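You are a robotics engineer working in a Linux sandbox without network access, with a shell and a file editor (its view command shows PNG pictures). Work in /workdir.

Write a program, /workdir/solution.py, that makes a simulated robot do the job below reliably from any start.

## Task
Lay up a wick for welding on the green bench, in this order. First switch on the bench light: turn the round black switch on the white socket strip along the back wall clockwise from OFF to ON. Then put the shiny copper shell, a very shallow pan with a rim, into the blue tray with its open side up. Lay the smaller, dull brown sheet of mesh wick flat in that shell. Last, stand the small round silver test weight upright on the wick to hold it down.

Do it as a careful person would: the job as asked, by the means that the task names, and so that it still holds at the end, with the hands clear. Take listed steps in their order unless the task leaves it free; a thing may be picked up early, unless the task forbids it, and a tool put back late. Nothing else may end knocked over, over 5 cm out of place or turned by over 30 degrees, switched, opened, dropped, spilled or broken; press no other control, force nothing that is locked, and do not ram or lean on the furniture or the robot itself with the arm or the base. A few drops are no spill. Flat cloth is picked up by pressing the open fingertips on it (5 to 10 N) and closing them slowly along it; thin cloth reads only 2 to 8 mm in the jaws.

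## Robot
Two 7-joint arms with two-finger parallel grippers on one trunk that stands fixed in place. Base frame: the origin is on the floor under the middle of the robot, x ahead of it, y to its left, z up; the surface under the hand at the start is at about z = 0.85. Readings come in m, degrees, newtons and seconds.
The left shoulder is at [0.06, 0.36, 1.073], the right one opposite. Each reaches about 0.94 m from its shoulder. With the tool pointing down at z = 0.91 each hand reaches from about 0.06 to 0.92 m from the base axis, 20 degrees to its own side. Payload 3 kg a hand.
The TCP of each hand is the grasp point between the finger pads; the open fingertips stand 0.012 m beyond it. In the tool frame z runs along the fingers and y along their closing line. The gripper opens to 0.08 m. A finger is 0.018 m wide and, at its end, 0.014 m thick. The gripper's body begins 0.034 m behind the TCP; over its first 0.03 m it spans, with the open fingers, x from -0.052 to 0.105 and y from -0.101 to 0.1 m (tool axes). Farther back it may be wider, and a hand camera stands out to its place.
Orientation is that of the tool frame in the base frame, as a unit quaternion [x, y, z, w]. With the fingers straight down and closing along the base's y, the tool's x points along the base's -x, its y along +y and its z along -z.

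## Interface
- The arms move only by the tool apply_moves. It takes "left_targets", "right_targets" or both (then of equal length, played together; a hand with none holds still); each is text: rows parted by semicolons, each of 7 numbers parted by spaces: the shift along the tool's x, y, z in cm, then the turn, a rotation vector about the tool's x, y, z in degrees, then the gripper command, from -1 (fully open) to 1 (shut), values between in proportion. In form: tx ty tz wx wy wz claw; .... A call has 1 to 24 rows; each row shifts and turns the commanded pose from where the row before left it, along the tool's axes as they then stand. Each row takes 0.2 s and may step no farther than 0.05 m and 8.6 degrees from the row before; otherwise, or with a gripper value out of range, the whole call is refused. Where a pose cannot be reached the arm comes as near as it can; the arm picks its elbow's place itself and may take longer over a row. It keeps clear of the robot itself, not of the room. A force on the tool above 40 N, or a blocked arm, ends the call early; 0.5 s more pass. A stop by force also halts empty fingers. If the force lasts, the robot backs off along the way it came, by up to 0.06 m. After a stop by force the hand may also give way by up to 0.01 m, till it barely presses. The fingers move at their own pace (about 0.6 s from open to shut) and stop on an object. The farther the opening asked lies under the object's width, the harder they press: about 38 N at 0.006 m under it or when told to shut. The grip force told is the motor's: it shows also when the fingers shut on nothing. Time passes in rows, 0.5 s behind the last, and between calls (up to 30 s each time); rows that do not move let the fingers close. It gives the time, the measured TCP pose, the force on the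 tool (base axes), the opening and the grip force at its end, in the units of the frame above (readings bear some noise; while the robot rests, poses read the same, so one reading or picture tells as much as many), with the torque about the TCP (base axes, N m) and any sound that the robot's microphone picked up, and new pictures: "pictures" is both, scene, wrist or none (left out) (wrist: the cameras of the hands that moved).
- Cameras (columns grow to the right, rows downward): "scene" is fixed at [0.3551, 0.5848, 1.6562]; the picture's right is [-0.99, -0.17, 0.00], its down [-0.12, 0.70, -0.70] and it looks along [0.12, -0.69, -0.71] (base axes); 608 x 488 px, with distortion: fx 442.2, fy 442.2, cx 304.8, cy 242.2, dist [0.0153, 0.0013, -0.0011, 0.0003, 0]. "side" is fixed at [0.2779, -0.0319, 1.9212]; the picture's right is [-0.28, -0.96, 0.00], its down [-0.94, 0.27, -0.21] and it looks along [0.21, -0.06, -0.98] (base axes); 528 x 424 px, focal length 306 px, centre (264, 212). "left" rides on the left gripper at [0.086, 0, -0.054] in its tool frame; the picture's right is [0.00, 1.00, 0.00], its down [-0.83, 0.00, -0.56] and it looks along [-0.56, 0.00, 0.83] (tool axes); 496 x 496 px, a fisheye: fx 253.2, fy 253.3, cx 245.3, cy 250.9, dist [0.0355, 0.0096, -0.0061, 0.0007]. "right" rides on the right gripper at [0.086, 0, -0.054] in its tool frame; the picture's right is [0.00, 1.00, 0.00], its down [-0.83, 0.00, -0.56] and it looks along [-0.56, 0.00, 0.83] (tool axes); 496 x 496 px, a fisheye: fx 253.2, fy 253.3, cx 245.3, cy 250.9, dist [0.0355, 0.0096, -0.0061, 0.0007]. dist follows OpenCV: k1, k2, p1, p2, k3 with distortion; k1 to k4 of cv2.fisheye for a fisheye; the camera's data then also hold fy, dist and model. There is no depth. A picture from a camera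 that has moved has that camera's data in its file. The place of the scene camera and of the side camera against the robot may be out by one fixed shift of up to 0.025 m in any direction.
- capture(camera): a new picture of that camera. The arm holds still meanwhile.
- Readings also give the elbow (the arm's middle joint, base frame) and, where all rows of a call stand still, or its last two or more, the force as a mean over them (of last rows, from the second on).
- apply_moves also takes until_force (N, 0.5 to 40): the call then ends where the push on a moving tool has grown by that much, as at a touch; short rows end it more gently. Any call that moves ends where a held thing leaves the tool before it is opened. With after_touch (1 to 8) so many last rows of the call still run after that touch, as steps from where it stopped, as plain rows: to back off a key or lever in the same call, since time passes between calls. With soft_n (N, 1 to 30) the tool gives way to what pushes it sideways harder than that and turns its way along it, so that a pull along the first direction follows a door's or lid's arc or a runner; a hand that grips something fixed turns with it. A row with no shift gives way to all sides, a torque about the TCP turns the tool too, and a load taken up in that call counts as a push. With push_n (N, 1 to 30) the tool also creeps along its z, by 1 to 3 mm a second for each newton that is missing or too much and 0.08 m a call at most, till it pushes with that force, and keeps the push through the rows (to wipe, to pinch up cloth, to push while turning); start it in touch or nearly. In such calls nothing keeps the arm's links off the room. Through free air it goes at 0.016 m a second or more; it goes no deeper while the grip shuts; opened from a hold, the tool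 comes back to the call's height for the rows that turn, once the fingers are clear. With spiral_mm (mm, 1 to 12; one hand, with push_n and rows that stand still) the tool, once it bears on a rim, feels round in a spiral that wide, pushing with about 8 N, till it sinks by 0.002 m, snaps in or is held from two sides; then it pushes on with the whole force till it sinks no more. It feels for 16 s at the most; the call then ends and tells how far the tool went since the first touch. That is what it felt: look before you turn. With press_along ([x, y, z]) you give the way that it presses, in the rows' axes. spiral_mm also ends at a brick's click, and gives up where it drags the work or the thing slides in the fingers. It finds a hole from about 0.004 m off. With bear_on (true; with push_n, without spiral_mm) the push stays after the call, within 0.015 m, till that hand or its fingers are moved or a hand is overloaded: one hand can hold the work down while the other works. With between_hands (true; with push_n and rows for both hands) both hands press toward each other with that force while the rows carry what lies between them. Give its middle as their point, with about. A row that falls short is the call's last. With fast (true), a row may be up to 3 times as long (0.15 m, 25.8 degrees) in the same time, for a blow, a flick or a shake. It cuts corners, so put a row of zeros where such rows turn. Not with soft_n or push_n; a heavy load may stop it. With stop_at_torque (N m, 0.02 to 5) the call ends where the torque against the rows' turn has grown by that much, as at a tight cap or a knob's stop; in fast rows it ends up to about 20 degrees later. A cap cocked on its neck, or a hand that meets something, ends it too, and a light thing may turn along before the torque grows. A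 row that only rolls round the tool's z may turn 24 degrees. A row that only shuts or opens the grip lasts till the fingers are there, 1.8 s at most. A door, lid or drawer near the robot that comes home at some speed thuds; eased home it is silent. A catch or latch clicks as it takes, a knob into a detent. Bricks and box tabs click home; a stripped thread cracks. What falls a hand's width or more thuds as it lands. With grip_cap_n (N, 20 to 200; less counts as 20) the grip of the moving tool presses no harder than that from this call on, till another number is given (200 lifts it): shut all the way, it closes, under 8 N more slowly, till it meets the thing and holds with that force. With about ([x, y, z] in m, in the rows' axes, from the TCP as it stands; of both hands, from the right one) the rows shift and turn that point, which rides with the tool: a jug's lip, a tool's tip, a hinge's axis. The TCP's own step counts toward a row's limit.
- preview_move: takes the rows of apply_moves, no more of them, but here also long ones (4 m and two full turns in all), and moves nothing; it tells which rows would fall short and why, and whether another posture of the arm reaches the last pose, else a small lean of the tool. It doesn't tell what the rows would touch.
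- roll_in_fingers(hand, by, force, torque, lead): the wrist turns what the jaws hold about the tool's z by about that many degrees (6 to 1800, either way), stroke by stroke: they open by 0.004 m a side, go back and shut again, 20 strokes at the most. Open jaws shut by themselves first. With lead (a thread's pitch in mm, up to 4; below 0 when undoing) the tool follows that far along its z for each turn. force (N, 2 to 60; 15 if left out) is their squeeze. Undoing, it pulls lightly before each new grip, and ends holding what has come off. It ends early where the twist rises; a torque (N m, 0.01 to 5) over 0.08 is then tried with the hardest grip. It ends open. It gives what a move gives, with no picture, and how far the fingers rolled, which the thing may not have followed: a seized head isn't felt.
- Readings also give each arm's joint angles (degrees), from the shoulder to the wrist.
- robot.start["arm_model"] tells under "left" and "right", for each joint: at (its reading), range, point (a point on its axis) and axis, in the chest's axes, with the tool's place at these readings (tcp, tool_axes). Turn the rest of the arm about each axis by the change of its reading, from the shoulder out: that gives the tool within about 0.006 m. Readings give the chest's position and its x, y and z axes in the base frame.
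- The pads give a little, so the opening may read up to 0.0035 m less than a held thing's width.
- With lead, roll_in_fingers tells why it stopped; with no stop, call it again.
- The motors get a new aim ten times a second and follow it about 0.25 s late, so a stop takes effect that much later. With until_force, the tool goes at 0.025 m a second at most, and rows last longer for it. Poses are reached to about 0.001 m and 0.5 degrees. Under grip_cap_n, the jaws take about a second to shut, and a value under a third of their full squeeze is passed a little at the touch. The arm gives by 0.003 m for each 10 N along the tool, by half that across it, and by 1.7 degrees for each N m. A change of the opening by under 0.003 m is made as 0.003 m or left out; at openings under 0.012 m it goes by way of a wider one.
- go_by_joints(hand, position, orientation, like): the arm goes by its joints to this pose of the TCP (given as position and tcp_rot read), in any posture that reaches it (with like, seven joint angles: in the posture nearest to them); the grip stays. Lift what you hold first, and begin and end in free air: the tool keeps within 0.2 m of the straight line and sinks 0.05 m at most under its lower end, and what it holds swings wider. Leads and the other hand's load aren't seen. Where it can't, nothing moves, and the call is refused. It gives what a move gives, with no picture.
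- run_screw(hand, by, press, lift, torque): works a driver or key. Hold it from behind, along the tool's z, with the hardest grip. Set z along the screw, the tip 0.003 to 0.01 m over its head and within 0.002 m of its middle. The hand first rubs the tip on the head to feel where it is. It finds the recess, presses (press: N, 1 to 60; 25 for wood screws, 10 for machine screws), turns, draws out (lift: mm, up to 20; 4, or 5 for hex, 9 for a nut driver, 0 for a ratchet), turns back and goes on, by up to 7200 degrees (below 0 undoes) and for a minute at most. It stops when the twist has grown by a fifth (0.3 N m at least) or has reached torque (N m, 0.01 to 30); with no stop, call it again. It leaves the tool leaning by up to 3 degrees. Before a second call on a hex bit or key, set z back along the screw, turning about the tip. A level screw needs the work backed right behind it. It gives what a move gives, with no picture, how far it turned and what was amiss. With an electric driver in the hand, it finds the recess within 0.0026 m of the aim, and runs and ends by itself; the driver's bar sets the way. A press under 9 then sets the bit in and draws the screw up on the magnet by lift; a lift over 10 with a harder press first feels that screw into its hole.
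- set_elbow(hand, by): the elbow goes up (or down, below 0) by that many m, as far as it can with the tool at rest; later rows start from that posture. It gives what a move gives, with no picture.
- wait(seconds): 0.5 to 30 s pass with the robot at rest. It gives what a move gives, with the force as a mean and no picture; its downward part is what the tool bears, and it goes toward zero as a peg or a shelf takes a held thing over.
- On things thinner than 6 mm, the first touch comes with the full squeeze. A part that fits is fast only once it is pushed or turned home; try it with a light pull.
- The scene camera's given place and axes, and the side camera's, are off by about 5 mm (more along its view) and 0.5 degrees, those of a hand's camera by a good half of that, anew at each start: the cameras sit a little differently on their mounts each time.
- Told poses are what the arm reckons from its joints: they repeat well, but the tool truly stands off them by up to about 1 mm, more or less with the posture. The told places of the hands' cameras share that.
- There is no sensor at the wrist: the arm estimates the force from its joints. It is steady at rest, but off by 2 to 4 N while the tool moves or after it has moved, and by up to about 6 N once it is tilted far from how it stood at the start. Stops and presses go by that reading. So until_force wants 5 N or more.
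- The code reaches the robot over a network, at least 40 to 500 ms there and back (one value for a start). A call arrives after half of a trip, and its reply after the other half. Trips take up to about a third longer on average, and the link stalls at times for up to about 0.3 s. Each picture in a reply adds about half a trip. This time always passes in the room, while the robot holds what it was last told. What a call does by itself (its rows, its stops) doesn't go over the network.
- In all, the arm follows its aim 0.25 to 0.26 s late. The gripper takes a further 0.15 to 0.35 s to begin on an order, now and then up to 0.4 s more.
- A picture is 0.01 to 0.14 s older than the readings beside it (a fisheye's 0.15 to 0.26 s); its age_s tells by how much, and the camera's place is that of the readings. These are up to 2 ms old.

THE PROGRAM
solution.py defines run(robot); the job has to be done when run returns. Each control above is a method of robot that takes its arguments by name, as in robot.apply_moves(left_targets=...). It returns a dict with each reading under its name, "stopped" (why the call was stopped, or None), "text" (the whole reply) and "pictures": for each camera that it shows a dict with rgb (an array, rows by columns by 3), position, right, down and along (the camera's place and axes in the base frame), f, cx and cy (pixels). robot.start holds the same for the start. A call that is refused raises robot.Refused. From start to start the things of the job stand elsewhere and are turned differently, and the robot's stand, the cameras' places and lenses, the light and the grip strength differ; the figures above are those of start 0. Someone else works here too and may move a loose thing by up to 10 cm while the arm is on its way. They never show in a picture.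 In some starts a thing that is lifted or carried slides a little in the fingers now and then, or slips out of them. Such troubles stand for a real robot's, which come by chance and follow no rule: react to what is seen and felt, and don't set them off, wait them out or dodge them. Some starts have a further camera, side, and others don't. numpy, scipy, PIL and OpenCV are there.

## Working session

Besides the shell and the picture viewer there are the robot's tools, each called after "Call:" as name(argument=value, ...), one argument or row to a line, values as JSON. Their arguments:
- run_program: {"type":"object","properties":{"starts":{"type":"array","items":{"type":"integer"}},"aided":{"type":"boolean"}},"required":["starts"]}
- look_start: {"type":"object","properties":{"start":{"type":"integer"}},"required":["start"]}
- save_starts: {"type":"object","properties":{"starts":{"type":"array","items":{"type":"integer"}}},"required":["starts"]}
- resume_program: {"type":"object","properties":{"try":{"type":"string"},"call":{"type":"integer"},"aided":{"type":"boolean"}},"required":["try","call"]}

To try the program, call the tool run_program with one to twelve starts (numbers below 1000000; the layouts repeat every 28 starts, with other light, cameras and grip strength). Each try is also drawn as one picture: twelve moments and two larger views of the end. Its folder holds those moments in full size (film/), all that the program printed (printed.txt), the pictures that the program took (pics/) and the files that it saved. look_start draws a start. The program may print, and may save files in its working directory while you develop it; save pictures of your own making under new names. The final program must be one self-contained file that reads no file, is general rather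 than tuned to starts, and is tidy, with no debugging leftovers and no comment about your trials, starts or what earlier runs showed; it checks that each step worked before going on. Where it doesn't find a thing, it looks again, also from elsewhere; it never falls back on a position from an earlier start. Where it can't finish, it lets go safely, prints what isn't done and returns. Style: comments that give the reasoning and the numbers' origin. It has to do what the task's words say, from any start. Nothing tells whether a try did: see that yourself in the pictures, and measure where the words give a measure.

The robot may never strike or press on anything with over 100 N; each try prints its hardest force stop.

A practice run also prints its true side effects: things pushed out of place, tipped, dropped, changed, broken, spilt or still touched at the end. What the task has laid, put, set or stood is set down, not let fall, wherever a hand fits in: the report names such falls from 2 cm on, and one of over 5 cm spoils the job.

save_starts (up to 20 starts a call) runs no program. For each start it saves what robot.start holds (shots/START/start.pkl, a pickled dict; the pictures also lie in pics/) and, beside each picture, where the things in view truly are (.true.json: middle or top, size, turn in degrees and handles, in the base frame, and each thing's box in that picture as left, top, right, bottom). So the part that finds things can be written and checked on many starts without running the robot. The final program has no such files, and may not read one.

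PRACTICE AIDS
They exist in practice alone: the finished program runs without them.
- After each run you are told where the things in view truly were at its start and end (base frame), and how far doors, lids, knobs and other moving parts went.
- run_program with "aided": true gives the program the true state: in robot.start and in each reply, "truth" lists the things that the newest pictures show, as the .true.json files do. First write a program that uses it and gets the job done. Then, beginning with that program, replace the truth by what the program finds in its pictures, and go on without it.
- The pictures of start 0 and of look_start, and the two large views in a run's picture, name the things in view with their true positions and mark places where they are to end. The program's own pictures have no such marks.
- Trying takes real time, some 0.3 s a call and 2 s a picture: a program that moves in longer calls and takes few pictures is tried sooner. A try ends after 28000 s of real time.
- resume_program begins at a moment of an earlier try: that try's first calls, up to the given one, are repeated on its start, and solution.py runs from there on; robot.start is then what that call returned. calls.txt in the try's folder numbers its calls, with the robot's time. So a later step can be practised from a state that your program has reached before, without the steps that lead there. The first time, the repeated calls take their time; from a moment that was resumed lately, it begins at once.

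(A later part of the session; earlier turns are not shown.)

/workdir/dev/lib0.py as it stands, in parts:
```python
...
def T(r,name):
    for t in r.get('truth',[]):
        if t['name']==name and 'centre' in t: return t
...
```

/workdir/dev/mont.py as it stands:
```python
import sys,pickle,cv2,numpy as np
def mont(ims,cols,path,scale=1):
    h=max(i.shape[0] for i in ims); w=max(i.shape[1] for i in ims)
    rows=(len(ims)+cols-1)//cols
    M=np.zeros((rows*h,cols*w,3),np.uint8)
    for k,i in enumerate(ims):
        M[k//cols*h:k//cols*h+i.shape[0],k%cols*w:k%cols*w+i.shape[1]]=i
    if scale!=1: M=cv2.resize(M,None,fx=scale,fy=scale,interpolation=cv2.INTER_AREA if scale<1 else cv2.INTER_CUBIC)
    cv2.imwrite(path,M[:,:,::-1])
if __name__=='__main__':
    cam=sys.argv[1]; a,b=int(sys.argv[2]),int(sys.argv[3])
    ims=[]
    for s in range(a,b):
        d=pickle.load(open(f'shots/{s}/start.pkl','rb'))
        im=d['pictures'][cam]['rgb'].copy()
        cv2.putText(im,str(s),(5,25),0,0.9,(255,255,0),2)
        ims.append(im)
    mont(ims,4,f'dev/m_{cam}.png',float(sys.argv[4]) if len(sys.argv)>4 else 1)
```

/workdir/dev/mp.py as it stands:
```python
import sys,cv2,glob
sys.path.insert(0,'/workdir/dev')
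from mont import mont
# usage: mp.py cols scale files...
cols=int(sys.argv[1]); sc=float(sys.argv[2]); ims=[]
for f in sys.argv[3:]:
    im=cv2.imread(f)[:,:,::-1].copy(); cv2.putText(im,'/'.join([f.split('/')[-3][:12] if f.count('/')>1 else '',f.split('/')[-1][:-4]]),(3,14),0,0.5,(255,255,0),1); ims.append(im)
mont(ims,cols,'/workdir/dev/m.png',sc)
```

Call:
resume_program(
  try="004_start2",
  call=25,
  aided=true,
)

```text
start 2: the program ran to its end; ended at 74 s after 12 calls; force stops 0; side effects: none; picture: runs/005_start2/film.png
truly, at the start (base frame, m): wick bench light switch middle [0.929, 0.03, 1.05], turned to 0.0 degrees (shut 0.0, open 90.0); clean shell middle [0.4, -0.141, 0.852], turned -108.0 degrees; wick tray top [0.496, 0.205, 0.854], turned 44.0 degrees; mesh wick middle [0.436, -0.006, 0.851], turned -177.0 degrees; test weight middle [0.291, 0.099, 0.872], turned 86.0 degrees; spot welder lever middle [0.673, -0.451, 1.172], turned to -0.0 degrees (shut 0.0, open 75.0); spot welder ram middle [0.635, -0.4, 1.049], slid to -0.0 (shut 0.0, open 0.04); spot welder power switch middle [0.548, -0.17, 0.91], turned to 0.0 degrees (shut 0.0, open 90.0); wick tray middle [0.496, 0.205, 0.864], turned 44.0 degrees; mesh roll middle [0.76, -0.042, 1.6], turned -87.0 degrees
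truly, at the end (base frame, m): wick bench light switch middle [0.929, 0.03, 1.05], turned to 0.0 degrees (shut 0.0, open 90.0); clean shell middle [0.4, -0.141, 0.852], turned -108.0 degrees; wick tray top [0.496, 0.205, 0.854], turned 44.0 degrees; mesh wick middle [0.408, -0.001, 0.851], turned -175.0 degrees; test weight middle [0.291, 0.099, 0.872], turned 86.0 degrees; spot welder ram middle [0.635, -0.4, 1.049], slid to -0.0 (shut 0.0, open 0.04); spot welder lever middle [0.673, -0.451, 1.172], turned to -0.0 degrees (shut 0.0, open 75.0); spot welder power switch middle [0.548, -0.17, 0.91], turned to 0.0 degrees (shut 0.0, open 90.0)
truly, parts that move: wick bench light switch turns from 0 (shut) to 90 (open) degrees: 0 at the start, 0 to 0 on the way, 0 at the end; spot welder lever turns from 0 (shut) to 75 (open) degrees: -0 at the start, -0 to -0 on the way, -0 at the end; spot welder ram slides from 0 (shut) to 40 (open) mm: -0 at the start, -0 to -0 on the way, -0 at the end; spot welder power switch turns from 0 (shut) to 90 (open) degrees: 0 at the start, 0 to 0 on the way, 0 at the end; wick bench shells drawer slides from 0 (shut) to 384 (open) mm: 0 at the start, 0 to 0 on the way, 0 at the end; wick bench powder drawer slides from 0 (shut) to 384 (open) mm: 0 at the start, 0 to 0 on the way, 0 at the end
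 'centre': [0.408, -0.001, 0.855], 'size': [0.076, 0.056, 0.001], 'yaw': -175.0, 'tilt': 0, 'foot_top_z': [0.854, 0.856]}
62.0 right go p [ 0.41   -0.0006  0.8623] F [ 2.7 -2.6 -0.2] w 0.0548 gf 25.4 q [21.0, 14.4, 23.6, 136.9, -11.2, 30.6, 48.8] stop stopped in row 10 (right hand): the force on the tool changed by as much as was asked; the commanded pose now lies on the row's line, as far along as the tool got err [0.3 0.2 4.3]
63.1 right grip p [ 0.4095 -0.0009  0.8623] F [ 2.2 -3.6  0.2] w 0.066 gf 0.1 q [21.0, 14.4, 23.7, 137.0, -11.1, 30.6, 48.8] stop None 
64.1 right go p [ 0.4095 -0.0014  0.9119] F [ 2.8 -2.1 -1. ] w 0.066 gf 0.1 q [19.5, 7.2, 26.0, 136.7, -5.1, 37.1, 44.5] stop None err [ 0.  -0.5 -0.4]
     {'name': 'mesh wick', 'centre': [0.408, -0.001, 0.851], 'size': [0.076, 0.056, 0.001], 'yaw': -175.0, 'tilt': 0, 'foot_top_z': [0.85, 0.851]}
66.5 right go p [ 0.4495 -0.25    1.2011] F [ 2.3 -0.6 -1.5] w 0.08 gf 0.1 q [8.0, -28.3, 6.1, 127.7, 3.2, 80.4, 12.4] stop None err [-0.5  0.   1.1]
[[-0.  0.  1.]
 [ 0.  1.  0.]
 [-1.  0. -0.]]
every row is in reach
69.9 left go p [0.7    0.0604 1.1498] F [ 0.8  0.2 -0.2] w 0.08 gf 0.2 q [-85.0, -80.8, 83.5, 121.8, -12.8, -27.1, 91.5] stop None err [ 0.   0.4 -0.2]
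71.4 left go p [0.8    0.0281 1.0607] F [-1.4  0.6 -2.4] w 0.08 gf 0.1 q [-101.5, -92.0, 89.9, 97.9, 1.0, -19.5, 91.3] stop None err [ 0.  -1.9  0.7]
72.5 left go p [0.8703 0.0311 1.05  ] F [0.5 0.2 0.1] w 0.08 gf 0.0 q [-115.6, -93.5, 89.1, 77.7, 2.8, -13.4, 91.0] stop None err [0.3 1.1 0. ]
73.5 left go p [0.8894 0.0297 1.0797] F [ 0.6  1.1 -2. ] w 0.08 gf 0.1 q [-120.2, -89.6, 90.0, 70.5, 0.6, -10.8, 88.9] stop None err [-0.6 -0.3 -0.3]
clock: 73.5
left_position: [0.8894, 0.0297, 1.0797]
left_tcp_rot: [0.001, 0.705, 0.0, 0.709]
left_ft_force: [0.6, 1.1, -2.0]
left_moment: [-0.05, -0.12, 0.05]
left_gripper_width: 0.08
left_gripper_force: 0.1
left_joint angles: [-120.2, -89.6, 90.0, 70.5, 0.6, -10.8, 88.9]
left_elbow: [0.2899, 0.1278, 1.0751]
right_position: [0.4501, -0.2496, 1.2005]
right_tcp_rot: [-0.003, 1.0, 0.001, 0.0]
right_ft_force: [0.6, -0.1, -0.5]
right_moment: [-0.04, 0.0, -0.02]
right_gripper_width: 0.08
right_gripper_force: 0.1
right_joint angles: [8.0, -28.1, 6.2, 127.6, 3.0, 80.4, 12.5]
right_elbow: [-0.0171, -0.362, 1.3901]
left joints allow a turn about the tool's z of: [360.0, -90.0]
chest position: [0.0001, 0.0001, 1.0732]
chest axes: [[1.0, 0.0, 0.0], [0.0, 1.0, 0.0], [0.0, 0.0, 1.0]]
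stops so far: 2, the hardest at 40 N
```

```bash
cd /workdir && head -2 runs/005_start2/printed.txt | cut -c1-250; ls runs/005_start2/pics/*.png; python3 dev/mp.py 3 1.3 $(ls runs/005_start2/pics/*_right.png | tail -3 | sed -n '1p;3p') $(ls runs/005_start2/pics/*_left.png | tail -4)
```

```text
48.0 right hard p [ 0.4098 -0.0012  0.9054] F [ 0.8 -1.3 -3. ] w 0.0548 gf 25.6 q [19.6, 8.2, 25.8, 136.7, -5.9, 36.3, 45.1] stop None 
     {'name': 'mesh wick', 'centre': [0.408, -0.001, 0.894], 'size': [0.076, 0.056, 0.001], 'yaw': -175.0, 'tilt': 0, 'foot_top_z': [0.893, 0.895]}
runs/005_start2/pics/034_right.png
runs/005_start2/pics/035_right.png
runs/005_start2/pics/039_right.png
runs/005_start2/pics/042_right.png
runs/005_start2/pics/046_left.png
runs/005_start2/pics/048_left.png
runs/005_start2/pics/049_left.png
runs/005_start2/pics/050_left.png
runs/005_start2/pics/050_scene.png
```

View /workdir/dev/m.png

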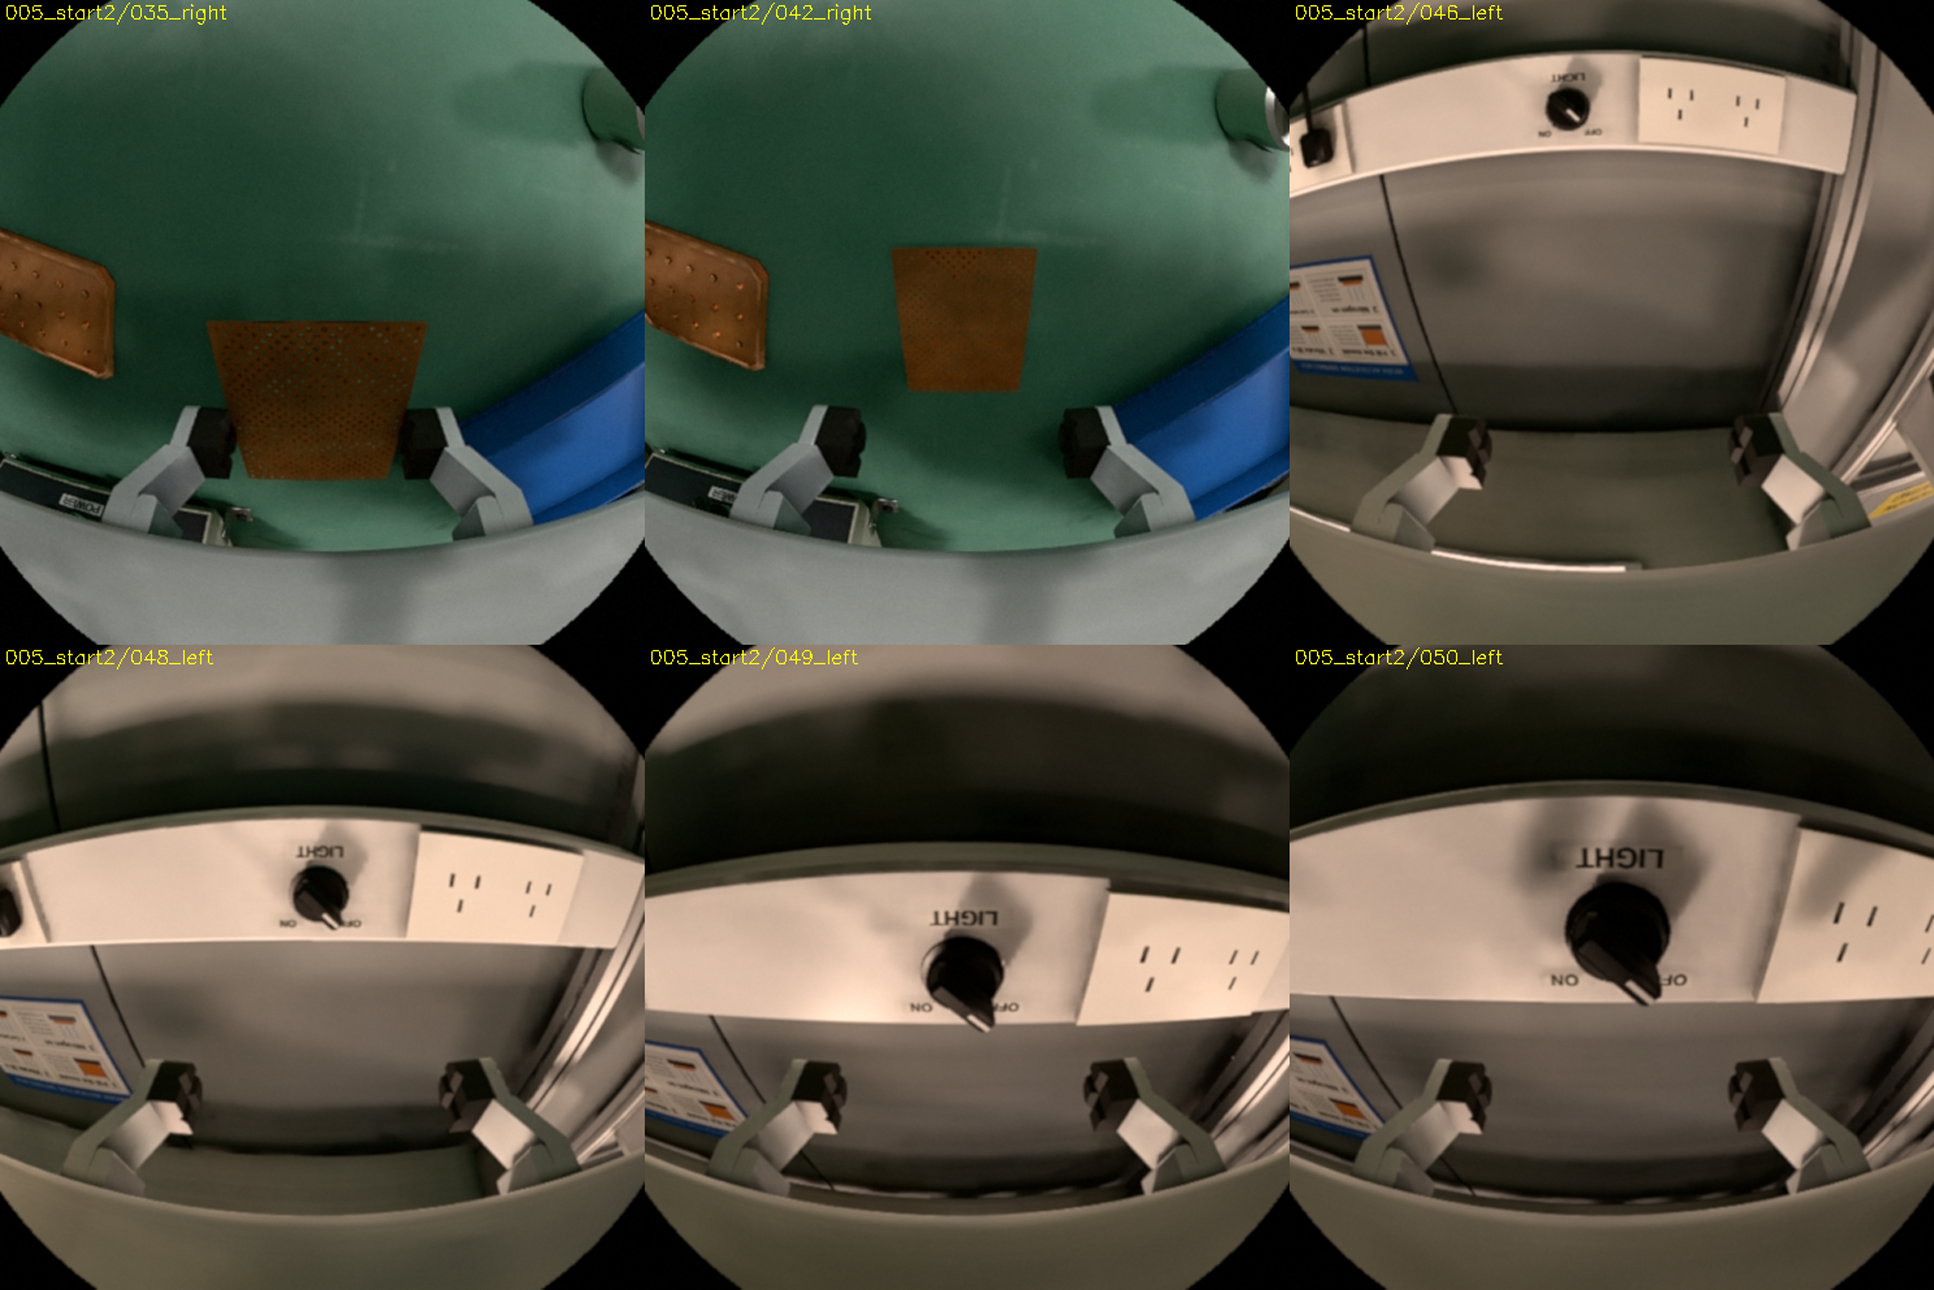

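```bash
cd /workdir && cat > dev/geo.py <<'E'
import numpy as np, cv2, json, pickle
from scipy.spatial.transform import Rotation as Rot
from scipy.optimize import least_squares
np.set_printoptions(precision=4,suppress=True,linewidth=160)
def load(path):
    p=json.load(open(path[:-4]+'.json')); p['rgb']=cv2.imread(path)[:,:,::-1].copy()
    for k in ('position','right','down','along'): p[k]=np.array(p[k])
    return p
def project(p,P):
    P=np.asarray(P,float); d=P-p['position']
    x,y,z=d@p['right'],d@p['down'],d@p['along']
    if p.get('model')=='fisheye':
        r=np.hypot(x,y)+1e-12; t=np.arctan2(r,z); k=p['dist']
        td=t*(1+k[0]*t**2+k[1]*t**4+k[2]*t**6+k[3]*t**8); a,b=x/r*td,y/r*td
    else:
        a,b=x/z,y/z
        if 'dist' in p:
            k1,k2,p1,p2,k3=p['dist']; r2=a*a+b*b; s=1+k1*r2+k2*r2**2+k3*r2**3
            a,b=a*s+2*p1*a*b+p2*(r2+2*a*a),b*s+p1*(r2+2*b*b)+2*p2*a*b
    return np.stack([p['f']*a+p['cx'],p.get('fy',p['f'])*b+p['cy']],-1)
def ray(p,uv):
    uv=np.asarray(uv,float); a=(uv[...,0]-p['cx'])/p['f']; b=(uv[...,1]-p['cy'])/p.get('fy',p['f'])
    td=np.hypot(a,b)+1e-12; t=td.copy(); k=p['dist']
    for _ in range(8): t=td/(1+k[0]*t**2+k[1]*t**4+k[2]*t**6+k[3]*t**8)
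    return (np.sin(t)*a/td)[...,None]*p['right']+(np.sin(t)*b/td)[...,None]*p['down']+np.cos(t)[...,None]*p['along']
def tri(ps,uvs):
    A=np.zeros((3,3));b=np.zeros(3)
    for p,uv in zip(ps,uvs):
        d=ray(p,np.array([uv]))[0]; M=np.eye(3)-np.outer(d,d); A+=M; b+=M@p['position']
    return np.linalg.solve(A,b)
def wallview(p,x,y0,z0,half=0.04,res=0.0002):
    n=int(2*half/res); u=(np.arange(n)-n/2)*res
    P=np.stack([np.full((n,n),x),np.tile(y0-u,(n,1)),np.tile(z0-u[:,None],(1,n))],-1)
    m=project(p,P).astype(np.float32); return cv2.remap(p['rgb'],m[...,0],m[...,1],cv2.INTER_CUBIC)
def topview(p,z,x0,y0,half=0.08,res=0.0004):
    n=int(2*half/res); u=(np.arange(n)-n/2)*res
    P=np.stack([np.tile(x0-u[:,None],(1,n)),np.tile(y0-u,(n,1)),np.full((n,n),z)],-1)
    m=project(p,P).astype(np.float32); return cv2.remap(p['rgb'],m[...,0],m[...,1],cv2.INTER_CUBIC)
class Kin:
    def __init__(s,start,h):
        m=start['arm_model'][h]; s.at=np.array(m['at']); s.rng=np.array(m['range']); c=np.array(start['chest position'])
        s.pt=np.array(m['point'])+c; s.ax=np.array(m['axis']); s.ax/=np.linalg.norm(s.ax,axis=1)[:,None]; s.tcp=np.array(m['tcp'])+c; s.R=np.array(m['tool_axes']).T
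    def fk(s,q,all=False):
        R=np.eye(3);t=np.zeros(3);pts=[]
        for i in range(7):
            pts.append(R@s.pt[i]+t)
            Ri=Rot.from_rotvec(s.ax[i]*np.radians(q[i]-s.at[i])).as_matrix()
            t=R@(s.pt[i]-Ri@s.pt[i])+t; R=R@Ri
        return (R@s.tcp+t,R@s.R,np.array(pts)) if all else (R@s.tcp+t,R@s.R)
    def ik(s,p,R,q0,w=0.0):
        def f(q):
            a,b=s.fk(q); return np.r_[(a-p)*1000,np.degrees(Rot.from_matrix(R.T@b).as_rotvec())*3,w*(q-q0)]
        r=least_squares(f,np.clip(q0,s.rng[:,0]+.1,s.rng[:,1]-.1),bounds=(s.rng[:,0],s.rng[:,1]),max_nfev=200)
        return r.x,np.linalg.norm(r.fun[:3]),np.linalg.norm(r.fun[3:6])/3
E
cat > dev/t1.py <<'E'
import sys; sys.path.insert(0,'dev')
from geo import *; from mont import mont
ims=[]
for n in ('046','048','049','050'):
    p=load(f'runs/005_start2/pics/{n}_left.png'); print(p['position'])
    for x in (0.94,0.93,0.92,0.91):
        im=wallview(p,x,0.03,1.05); im=(255*(im/255.)**0.55).astype(np.uint8)
        for k in range(0,400,50): im[k,:]//=2; im[:,k]//=2; im[k,:,1]+=60; im[:,k,1]+=60
        ims.append(im)
mont(ims,4,'dev/m.png')
E
python3 dev/t1.py
```

```text
[0.6449 0.0606 1.0635]
[0.7453 0.0276 0.974 ]
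[0.8156 0.0304 0.9634]
[0.8352 0.0296 0.9929]
```

View /workdir/dev/m.png

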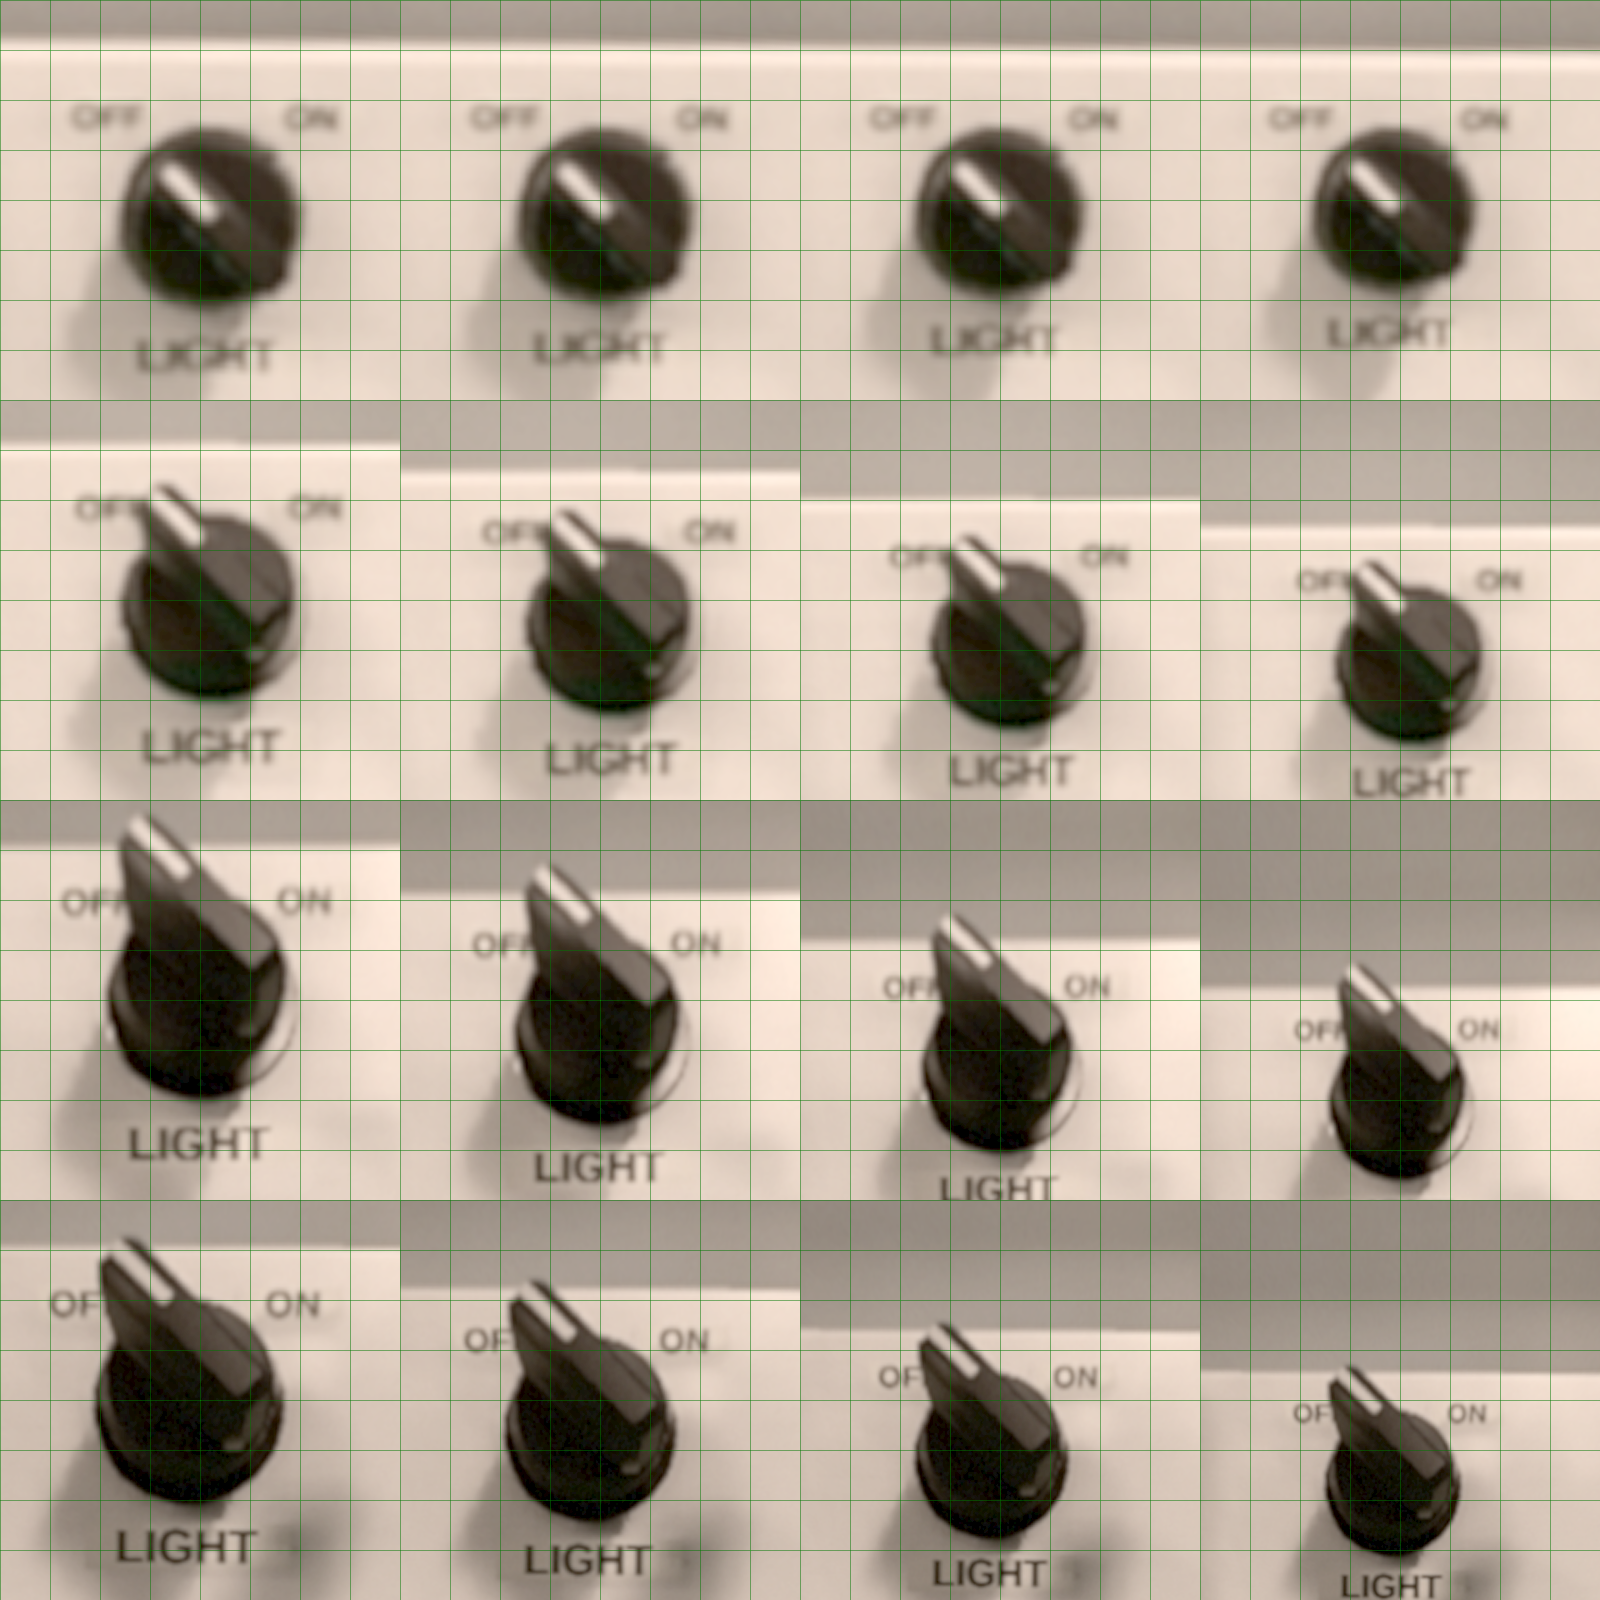

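```bash
cd /workdir && cat > dev/t2.py <<'E'
import sys; sys.path.insert(0,'dev')
from geo import *; from mont import mont
d=pickle.load(open('shots/0/start.pkl','rb'))
p=d['pictures']['right']
def onx(p,uv,x):
    r=ray(p,np.array([uv]))[0]; return p['position']+r*(x-p['position'][0])/r[0]
def onz(p,uv,z):
    r=ray(p,np.array([uv]))[0]; return p['position']+r*(z-p['position'][2])/r[2]
a=onx(p,(200,246),0.559); b=onx(p,(345,243),0.559); print(a,b)
print(onz(p,(213,344),a[2]),onz(p,(326,343),a[2]))
print('base plate',onz(p,(112,208),0.865),onz(p,(192,206),0.865))
print('copper',onz(p,(122,226),0.89),onz(p,(180,226),0.89))
print('head',onx(p,(97,283),0.61),onx(p,(147,281),0.61))
for uv in [(100,42),(250,22),(400,42)]: print('front edge',onz(p,uv,0.85))
p=d['pictures']['left']
for uv in [(340,20),(325,200),(300,330)]: print('left edge',onz(p,uv,0.85))
for h in ('left','right'):
    k=Kin(d,h); print(h,k.rng.tolist()); 
    t,R,pts=k.fk(np.zeros(7),True); print(t,R,pts)
def down(yaw): return Rot.from_euler('z',yaw,degrees=True).as_matrix()@np.diag([-1.,1,-1])
F=Rot.from_euler('y',-90,degrees=True).as_matrix()@down(0)
k=Kin(d,'right'); rng=np.random.default_rng(0)
for x,y in [(0.955,-0.07),(0.912,-0.07),(0.912,-0.02)]:
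  for roll in (0,180):
    R=F@Rot.from_euler('z',roll,degrees=True).as_matrix()
    print(x,y,roll)
    S=[]
    for i in range(14):
        q,e,er=k.ik(np.array([x,y,1.05]),R,rng.uniform(k.rng[:,0],k.rng[:,1]))
        if e<2: 
            pts=k.fk(q,True)[2]; print('  ',q.round(0),round(e,2),round(er,2),pts[3].round(3),pts[4].round(3))
E
python3 dev/t2.py
```

```text
[ 0.559  -0.3273  0.9957] [ 0.559  -0.1052  0.9858]
[ 0.8031 -0.328   0.9957] [ 0.8071 -0.0865  0.9957]
base plate [ 0.5506 -0.5346  0.865 ] [ 0.5529 -0.3629  0.865 ]
copper [ 0.58  -0.507  0.89 ] [ 0.5826 -0.3848  0.89  ]
head [ 0.61   -0.504   1.0278] [ 0.61   -0.4153  1.018 ]
front edge [ 0.2288 -0.5136  0.85  ]
front edge [ 0.227  -0.2539  0.85  ]
front edge [0.2236 0.0097 0.85  ]
left edge [0.273  0.2977 0.85  ]
left edge [0.5658 0.2999 0.85  ]
left edge [0.9146 0.3011 0.85  ]
left [[-164.0, 164.0], [-99.0, 99.0], [-164.0, 164.0], [6.0, 174.0], [-164.0, 164.0], [-33.0, 179.0], [-209.0, 119.0]]
[-0.0283  0.3601  1.9801] [[ 1.     -0.0001 -0.0001]
 [ 0.0001  1.      0.    ]
 [ 0.0001 -0.      1.    ]] [[ 0.0599  0.3601  1.0731]
 [ 0.0599  0.3601  1.0731]
 [ 0.0599  0.3601  1.3891]
 [ 0.1423  0.3601  1.3891]
 [ 0.0598  0.3601  1.7731]
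 [ 0.0598  0.3601  1.7731]
 [-0.0283  0.3601  1.8801]]
right [[-164.0, 164.0], [-99.0, 99.0], [-164.0, 164.0], [6.0, 174.0], [-164.0, 164.0], [-33.0, 179.0], [-209.0, 119.0]]
[-0.0281 -0.3599  1.9801] [[ 1.      0.0001 -0.    ]
 [-0.0001  1.      0.0001]
 [ 0.     -0.0001  1.    ]] [[ 0.0599 -0.3599  1.0731]
 [ 0.0599 -0.3599  1.0731]
 [ 0.06   -0.3599  1.3891]
 [ 0.1424 -0.3599  1.3891]
 [ 0.0599 -0.3599  1.7731]
 [ 0.0599 -0.3599  1.7731]
 [-0.0281 -0.3598  1.8801]]
0.955 -0.07 0
   [ 35.  94. -96.  35.   8.   1.  89.] 0.0 0.0 [ 0.365 -0.244  1.059] [ 0.748 -0.158  1.048]
   [ -1.  99. 109.  34. 164.  31.  84.] 0.0 0.0 [ 0.378 -0.288  1.051] [ 0.748 -0.157  1.041]
   [   9.   76.   33.   28. -144.   26.  113.] 0.0 0.0 [ 0.373 -0.267  1.082] [ 0.748 -0.151  1.085]
   [ 36.  92. -93.  35.  -1.   0.  95.] 0.0 0.0 [ 0.365 -0.243  1.064] [ 0.748 -0.158  1.058]
   [   2.   79.   54.   33. -159.   30.  108.] 0.0 0.0 [ 0.376 -0.281  1.086] [ 0.748 -0.154  1.077]
   [ 36.  92. -93.  35.  -3.   0.  97.] 0.0 0.0 [ 0.365 -0.243  1.066] [ 0.748 -0.157  1.06 ]
0.955 -0.07 180
   [ -1.  99. 109.  34. 164.  31. -96.] 0.0 0.0 [ 0.378 -0.288  1.051] [ 0.748 -0.158  1.041]
   [  7.  95. 108.  19. 163.  24. -91.] 0.0 0.0 [ 0.366 -0.245  1.069] [ 0.748 -0.158  1.048]
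   [  7.  95. 106.  19. 164.  24. -91.] 0.0 0.0 [ 0.366 -0.245  1.069] [ 0.748 -0.158  1.048]
   [  10.   76.   29.   27. -141.   25.  -66.] 0.0 0.0 [ 0.372 -0.265  1.079] [ 0.748 -0.151  1.086]
   [  7.  95. 106.  19. 164.  24. -91.] 0.0 0.0 [ 0.366 -0.245  1.069] [ 0.748 -0.158  1.048]
   [   8.   76.   36.   29. -146.   26.  -67.] 0.0 0.0 [ 0.373 -0.269  1.084] [ 0.748 -0.151  1.084]
   [  11.   77.   27.   25. -138.   24.  -67.] 0.0 0.0 [ 0.372 -0.262  1.073] [ 0.748 -0.151  1.085]
0.912 -0.07 0
   [-126.  -94.   82.   66.  -17.  -13.  115.] 0.0 0.0 [ 0.313 -0.154  1.062] [ 0.705 -0.15   1.087]
   [  -9.   64.   51.   65. -159.   43.  118.] 0.0 0.0 [ 0.373 -0.344  1.165] [ 0.705 -0.147  1.092]
   [  34.   56.  -24.   58. -128.   23. -209.] 0.0 0.0 [ 0.332 -0.22   1.187] [ 0.705 -0.112  1.127]
   [ 52.  94. -83.  60.  45. -11.  44.] 0.0 0.0 [ 0.317 -0.161  1.041] [ 0.705 -0.132  0.987]
   [ 52.  94. -83.  60.  43. -11.  46.] 0.0 0.0 [ 0.317 -0.161  1.042] [ 0.705 -0.133  0.989]
   [ 52.  94. -83.  60.  43. -11.  46.] 0.0 0.0 [ 0.317 -0.161  1.042] [ 0.705 -0.134  0.989]
   [  49.   74.  -70.   52. -101.    5. -194.] 0.0 0.0 [ 0.321 -0.174  1.134] [ 0.705 -0.091  1.136]
   [  33.   56.  -24.   58. -128.   23. -209.] 0.0 0.0 [ 0.332 -0.221  1.187] [ 0.705 -0.113  1.127]
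   [ -12.   68.   58.   66. -163.   45.  114.] 0.0 0.0 [ 0.377 -0.355  1.153] [ 0.705 -0.15   1.086]
   [  46.   66.  -53.   54. -113.   12. -198.] 0.0 0.0 [ 0.323 -0.186  1.158] [ 0.705 -0.098  1.134]
0.912 -0.07 180
   [  -6.   61.   45.   65. -156.   42.  -58.] 0.0 0.0 [ 0.369 -0.332  1.175] [ 0.705 -0.145  1.097]
   [  52.   93. -102.   59.  -49.  -11.  -31.] 0.0 0.0 [ 0.318 -0.16   1.076] [ 0.705 -0.116  1.125]
   [  25.   53.   -9.   60. -134.   28.  -35.] 0.0 0.0 [ 0.339 -0.243  1.196] [ 0.705 -0.12   1.122]
   [  41.   61.  -41.   56. -120.   17.  -23.] 0.0 0.0 [ 0.326 -0.199  1.173] [ 0.705 -0.104  1.131]
   [-129.  -97.   95.   55.   62.   -9. -149.] 0.0 0.0 [ 0.32  -0.167  1.029] [ 0.705 -0.115  0.974]
   [-126.  -93.   92.   66.   18.  -13. -106.] 0.0 0.0 [ 0.313 -0.155  1.052] [ 0.705 -0.155  1.026]
   [  33.   56.  -23.   58. -128.   23.  -29.] 0.0 0.0 [ 0.332 -0.221  1.188] [ 0.705 -0.113  1.127]
0.912 -0.02 0
   [ 52.  98. -95.  55.  35.  -3.  64.] 0.0 0.0 [ 0.318 -0.164  1.033] [ 0.705 -0.099  1.012]
   [-127.  -91.   88.   57.  -14.   -5.  106.] 0.0 0.0 [ 0.316 -0.157  1.069] [ 0.705 -0.104  1.075]
   [   3.   65.   41.   56. -151.   41.  119.] 0.0 0.0 [ 0.369 -0.291  1.153] [ 0.705 -0.097  1.092]
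   [ 53.  89. -91.  56. -29.  -3. 119.] 0.0 0.0 [ 0.317 -0.159  1.081] [ 0.705 -0.097  1.093]
   [-127.  -94.   88.   58.   10.   -5.   85.] 0.0 0.0 [ 0.316 -0.158  1.052] [ 0.705 -0.108  1.042]
   [ 53.  95. -92.  57.  16.  -4.  80.] 0.0 0.0 [ 0.316 -0.159  1.048] [ 0.705 -0.107  1.034]
   [   2.   65.   42.   56. -152.   42.  118.] 0.0 0.0 [ 0.37  -0.293  1.152] [ 0.705 -0.098  1.092]
0.912 -0.02 180
   [  22.   59.    2.   52. -130.   31.  -47.] 0.0 0.0 [ 0.349 -0.24   1.167] [ 0.705 -0.085  1.11 ]
   [  11.   60.   24.   54. -142.   37.  -54.] 0.0 0.0 [ 0.359 -0.267  1.164] [ 0.705 -0.092  1.101]
   [ 50.  80. -77.  49. -66.   3. -40.] 0.0 0.0 [ 0.324 -0.171  1.112] [ 0.705 -0.077  1.117]
   [ 50.  80. -78.  49. -64.   3. -41.] 0.0 0.0 [ 0.323 -0.171  1.111] [ 0.705 -0.078  1.117]
   [-138.  -67.  136.   48. -101.   16.  -37.] 0.0 0.0 [ 0.332 -0.194  1.144] [ 0.705 -0.073  1.12 ]
   [ 43.  68. -48.  48. -98.  15. -37.] 0.0 0.0 [ 0.331 -0.191  1.141] [ 0.705 -0.073  1.12 ]
```

```bash
cd /workdir && cat > dev/coll.py <<'E'
from geo import *
# spheres at q=0, right arm, relative to shoulder: link, x,y,z,r
W=0.700
SPH=[(2,0,0,0.12,.06),(2,0,0,0.17,.06),(3,0,0,0.216,.06),(3,0,0,0.256,.055),(3,.0825,.06,.316,.055),(3,.0825,.02,.316,.055),
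(4,.0825,-.02,.316,.055),(4,.0825,-.06,.316,.055),(4,0,0,.38,.055),(4,0,0,.42,.06),
(5,0,0,W-.22,.06),(5,0,.05,W-.18,.05),(5,0,.08,W-.14,.033),(5,0,.085,W-.11,.033),(5,0,.09,W-.08,.033),(5,0,.095,W-.05,.033),(5,0,.055,W,.058),(5,0,.075,W,.056),
(6,0,0,W,.058),(6,-.088,0,W-.03,.055),(6,-.088,0,W+.01,.055),
(7,-.088,0,W+.07,.05)]
for y in (-.075,-.04,0,.04,.075):
    for z in (.117,.147): SPH.append((7,-.088,y,W+z,.03))
SPH.append((7,-.088+.086,0,W+.207-.054,.025)); SPH.append((7,-.088+.05,0,W+.12,.02))
SPH=np.array(SPH)
def spheres(k,q,h):
    sg=1 if h=='right' else -1
    def tf(q):
        R=np.eye(3);t=np.zeros(3);out=[]
        for i in range(7):
            Ri=Rot.from_rotvec(k.ax[i]*np.radians(q[i]-k.at[i])).as_matrix()
            t=R@(k.pt[i]-Ri@k.pt[i])+t; R=R@Ri; out.append((R,t))
        return out
    if not hasattr(k,'s0'):
        z=tf(np.zeros(7)); k.s0=np.array([z[int(s[0])-1][0].T@(s[1:4]*[1,sg,1]+k.pt[0]-z[int(s[0])-1][1]) for s in SPH])
    a=tf(q); return np.array([a[int(s[0])-1][0]@c+a[int(s[0])-1][1] for s,c in zip(SPH,k.s0)]),SPH[:,4]
def boxes(sw): # sw: pivot
    o=np.array([sw[0]-0.94,sw[1]+0.02,0])
    B=[((0.559,-0.33,0.85),(0.80,-0.105,0.992)),((0.53,-0.24,0.89),(0.56,-0.20,0.93)),((0.55,-0.54,0.85),(0.8,-0.36,0.90)),((0.60,-0.52,0.85),(0.8,-0.40,1.13)),((0.65,-0.53,1.0),(0.71,-0.48,1.30)),
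       ((0.22,-1.5,0.8),(1.0,0.3,0.895)),((0.94,-1.5,1.0),(1.1,0.25,1.085)),((0.97,-1.5,0.8),(1.1,0.4,2)),((0.64,-1.5,1.47),(1.1,0.3,1.6))]
    return [(np.array(a)+o,np.array(b)+o) for a,b in B]
def clear(c,r,B):
    return np.array([np.linalg.norm(np.maximum(0,np.maximum(a-c,c-b)),axis=1)-r for a,b in B])
E
cat > dev/t3.py <<'E'
import sys; sys.path.insert(0,'dev')
from coll import *
from scipy.optimize import minimize
d=pickle.load(open('shots/0/start.pkl','rb'))
rng=np.random.default_rng(0)
for h,sw,depth in [('right',(0.99,-0.07),0.006),('right',(0.99,-0.07),0.003),('right',(0.94,-0.07),0.011),('right',(0.94,-0.02),0.011),('left',(0.94,-0.02),0.011)]:
    k=Kin(d,h); B=boxes(sw); tip=np.array([sw[0]-0.028+depth,sw[1],1.05])
    print(h,sw,depth)
    res=[]
    for i in range(14):
        q0=np.array([20,70,rng.uniform(-100,100),45,rng.uniform(-160,160),20,0.])
        def f(q):
            q=np.r_[q,0]; p,R=k.fk(q); c,r=spheres(k,q,h); cl=clear(c[:22],r[:22],B).min(0)
            return np.r_[(p+0.012*R[:,2]-tip)*3000,R[1:,2]*20,np.maximum(0,0.02-cl)*2000]
        lo=k.rng[:6,0]+3; hi=k.rng[:6,1]-3; lo[3]=27
        r=least_squares(f,q0[:6],bounds=(lo,hi),max_nfev=100)
        q=np.r_[r.x,0]; p,R,pts=k.fk(q,True); c,rr=spheres(k,q,h)
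        res.append((r.cost,q.round(0),((p+0.012*R[:,2]-tip)*1000).round(1),R[:,2].round(2),round(np.degrees(np.arccos(R[0,2])),1),clear(c[:22],rr[:22],B).min().round(3),pts[4].round(3)))
    for r in sorted(res,key=lambda r:r[0])[:9]: print('  ',*r[1:])
E
python3 dev/t3.py
```

```text
right (0.99, -0.07) 0.006
   [ 34.  82. -59.  31.  14.  14.   0.] [-0.1  0.1  0. ] [ 0.95 -0.06 -0.31] 18.5 0.02 [ 0.738 -0.121  1.062]
   [ 34.  81. -56.  32.  12.  14.   0.] [-0.1  0.   0. ] [ 0.95 -0.04 -0.32] 19.0 0.02 [ 0.738 -0.123  1.063]
   [ 33.  81. -57.  30.   9.  16.   0.] [-0.1  0.   0.2] [ 0.95 -0.07 -0.32] 19.0 0.02 [ 0.738 -0.121  1.067]
   [ 30.  80. -47.  27.  -2.  18.   0.] [-0.1  0.   0. ] [ 0.94 -0.07 -0.34] 20.3 0.02 [ 0.739 -0.124  1.074]
   [ 29.  77. -39.  31.  -5.  15.   0.] [-0.1  0.2  0.2] [ 0.93 -0.02 -0.37] 21.6 0.02 [ 0.741 -0.13   1.074]
   [ 24.  76. -23.  27. -21.  18.   0.] [-0.3  0.1  0.4] [ 0.92  0.   -0.4 ] 23.3 0.02 [ 0.743 -0.135  1.082]
   [ 28.  77. -31.  31.  34.  12.   0.] [-0.2 -0.1  0.4] [ 0.89  0.21 -0.41] 27.6 0.02 [ 0.737 -0.119  1.061]
   [20. 76. -2. 28. 39.  7.  0.] [-0.5 -0.2  0.2] [ 0.86  0.39 -0.34] 30.7 0.02 [ 0.736 -0.114  1.058]
   [ 33.  85. -69.  27. 156.  25.   0.] [-0.6 -0.1  0.1] [ 0.83  0.55 -0.09] 33.8 0.022 [ 0.737 -0.117  1.07 ]
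right (0.99, -0.07) 0.003
   [  36.   95. -100.   27.   38.   23.    0.] [-0.  0. -0.] [ 0.97 -0.2  -0.17] 15.2 0.02 [ 0.731 -0.103  1.05 ]
   [ 39.  86. -74.  35.  21.  15.   0.] [-0.  0.  0.] [ 0.96 -0.13 -0.25] 16.3 0.02 [ 0.733 -0.112  1.057]
   [ 38.  82. -65.  37.  16.  13.   0.] [-0.1  0.2  0.1] [ 0.95 -0.09 -0.29] 17.4 0.02 [ 0.734 -0.117  1.06 ]
   [ 32.  80. -58.  27. -99.  14.   0.] [-1.7 -0.4  0.4] [0.99 0.06 0.14] 8.7 0.019 [ 0.738 -0.12   1.098]
   [ 32.  80. -57.  27. -99.  14.   0.] [-1.7 -0.4  0.4] [0.99 0.06 0.14] 8.7 0.019 [ 0.738 -0.12   1.098]
   [ 29.  77. -39.  27. -25.  23.   0.] [-0.1  0.   0. ] [ 0.94 -0.15 -0.31] 20.3 0.02 [ 0.736 -0.115  1.087]
   [ 28.  77. -35.  27. -28.  23.   0.] [-0.1  0.   0. ] [ 0.94 -0.14 -0.32] 20.7 0.02 [ 0.737 -0.118  1.089]
   [ 28.  76. -34.  27. -28.  23.   0.] [-0.1  0.1  0.2] [ 0.94 -0.14 -0.32] 20.7 0.02 [ 0.737 -0.118  1.089]
   [ 30.  75. -38.  32. -22.  20.   0.] [-0.1  0.   0.1] [ 0.93 -0.11 -0.34] 21.1 0.02 [ 0.738 -0.122  1.088]
right (0.94, -0.07) 0.011
   [  43.   62.  -45.   56. -118.   16.    0.] [ 0. -0. -0.] [ 1. -0. -0.] nan 0.048 [ 0.704 -0.101  1.132]
   [  46.   65.  -53.   55. -114.   13.    0.] [-0.  0. -0.] [ 1. -0.  0.] nan 0.048 [ 0.704 -0.097  1.134]
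   [  31.   55.  -18.   59. -130.   25.    0.] [-0.  0.  0.] [1. 0. 0.] nan 0.039 [ 0.704 -0.115  1.125]
   [ 40.  81. -41.  40.  65. -21.   0.] [-0. -0.  0.] [ 1.    0.08 -0.03] 5.1 0.02 [ 0.7   -0.059  0.973]
   [ 49.  85. -63.  51.  69. -12.   0.] [-0. -0.  0.] [ 1.    0.04 -0.08] 5.3 0.02 [ 0.697 -0.077  0.981]
   [ 47.  79. -53.  53.  60. -15.   0.] [-0.  0.  0.] [ 0.99  0.05 -0.11] 7.3 0.02 [ 0.695 -0.077  0.988]
   [ 43.  92. -78.  29. 136.  -9.   0.] [-0.  0. -0.] [ 0.99  0.13 -0.04] 7.9 0.032 [ 0.694 -0.027  1.009]
   [ 42.  85. -66.  27. 153.  -8.   0.] [-0.  0.  0.] [ 0.98  0.16 -0.09] 10.7 0.038 [ 0.693 -0.019  1.065]
   [ 42.  84. -66.  27. 156.  -8.   0.] [-0.1  0.  -0. ] [ 0.98  0.16 -0.09] 10.9 0.038 [ 0.693 -0.019  1.07 ]
right (0.94, -0.02) 0.011
   [  38.   63.  -33.   49. -109.   20.    0.] [-0. -0.  0.] [ 1. -0.  0.] nan 0.024 [ 0.704 -0.075  1.119]
   [ 46.  94. -83.  33. 116.  -0.   0.] [-0.1  0.1  0. ] [ 0.97  0.22 -0.12] 14.3 0.02 [ 0.692 -0.027  1.   ]
   [ 34.  80. -23.  32.  57. -16.   0.] [-0.1 -0.   0.1] [ 0.97  0.23 -0.11] 14.7 0.02 [ 0.693 -0.027  0.999]
   [ 44.  96. -89.  30. 125.  -0.   0.] [-0.1 -0.  -0.1] [ 0.97  0.24 -0.1 ] 14.9 0.02 [ 0.693 -0.027  0.998]
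   [ 32.  79. -15.  32.  51. -17.   0.] [-0.1 -0.   0.1] [ 0.97  0.24 -0.1 ] 15.1 0.02 [ 0.693 -0.027  0.999]
   [ 55.  90. -86.  53.  25.  15.   0.] [-0.   0.1  0. ] [ 0.96 -0.2  -0.17] 15.2 0.02 [ 0.689 -0.053  1.05 ]
   [ 55.  87. -82.  54.  24.  13.   0.] [-0.   0.1  0. ] [ 0.96 -0.17 -0.2 ] 15.5 0.02 [ 0.69  -0.056  1.053]
   [ 50.  75. -63.  50. -16.  21.   0.] [0.  0.1 0.1] [ 0.94 -0.24 -0.25] 20.2 0.02 [ 0.692 -0.05   1.09 ]
   [ 41.  81. -58.  27. 161.   2.   0.] [-0.1 -0.1  0. ] [ 0.94  0.34 -0.09] 20.6 0.022 [ 0.69  -0.014  1.09 ]
left (0.94, -0.02) 0.011
   [ 49.  85. -82.  45. -33.   5.   0.] [-0. -0.  0.] [ 1. -0.  0.] nan 0.048 [0.704 0.06  1.086]
   [   7.   72.   47.   45. -152.   41.    0.] [ 0. -0.  0.] [ 1. -0.  0.] nan 0.048 [0.704 0.062 1.082]
   [  12.   68.   33.   44. -143.   38.    0.] [0. 0. 0.] [ 1. -0. -0.] nan 0.048 [0.704 0.059 1.089]
   [  30.   67.  -12.   40. -112.   27.    0.] [ 0. -0.  0.] [ 1. -0. -0.] nan 0.048 [0.704 0.051 1.102]
   [ 42.  73. -49.  39. -79.  16.   0.] [ 0. -0.  0.] [1. 0. 0.] nan 0.048 [0.704 0.05  1.103]
   [ 37.  70. -34.  38. -94.  21.   0.] [-0. -0. -0.] [ 1. -0.  0.] nan 0.048 [0.704 0.05  1.104]
   [   4.   75.   55.   46. -158.   43.    0.] [-0.  0.  0.] [ 1. -0.  0.] nan 0.048 [0.704 0.064 1.078]
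   [ 38.  70. -36.  38. -91.  20.   0.] [-0. -0.  0.] [ 1. -0. -0.] nan 0.048 [0.704 0.05  1.104]
   [ 38.  70. -36.  38. -92.  20.   0.] [-0. -0. -0.] [ 1.  0. -0.] nan 0.048 [0.704 0.05  1.104]/workdir/dev/t3.py:18: RuntimeWarning: invalid value encountered in arccos
  res.append((r.cost,q.round(0),((p+0.012*R[:,2]-tip)*1000).round(1),R[:,2].round(2),round(np.degrees(np.arccos(R[0,2])),1),clear(c[:22],rr[:22],B).min().round(3),pts[4].round(3)))
```

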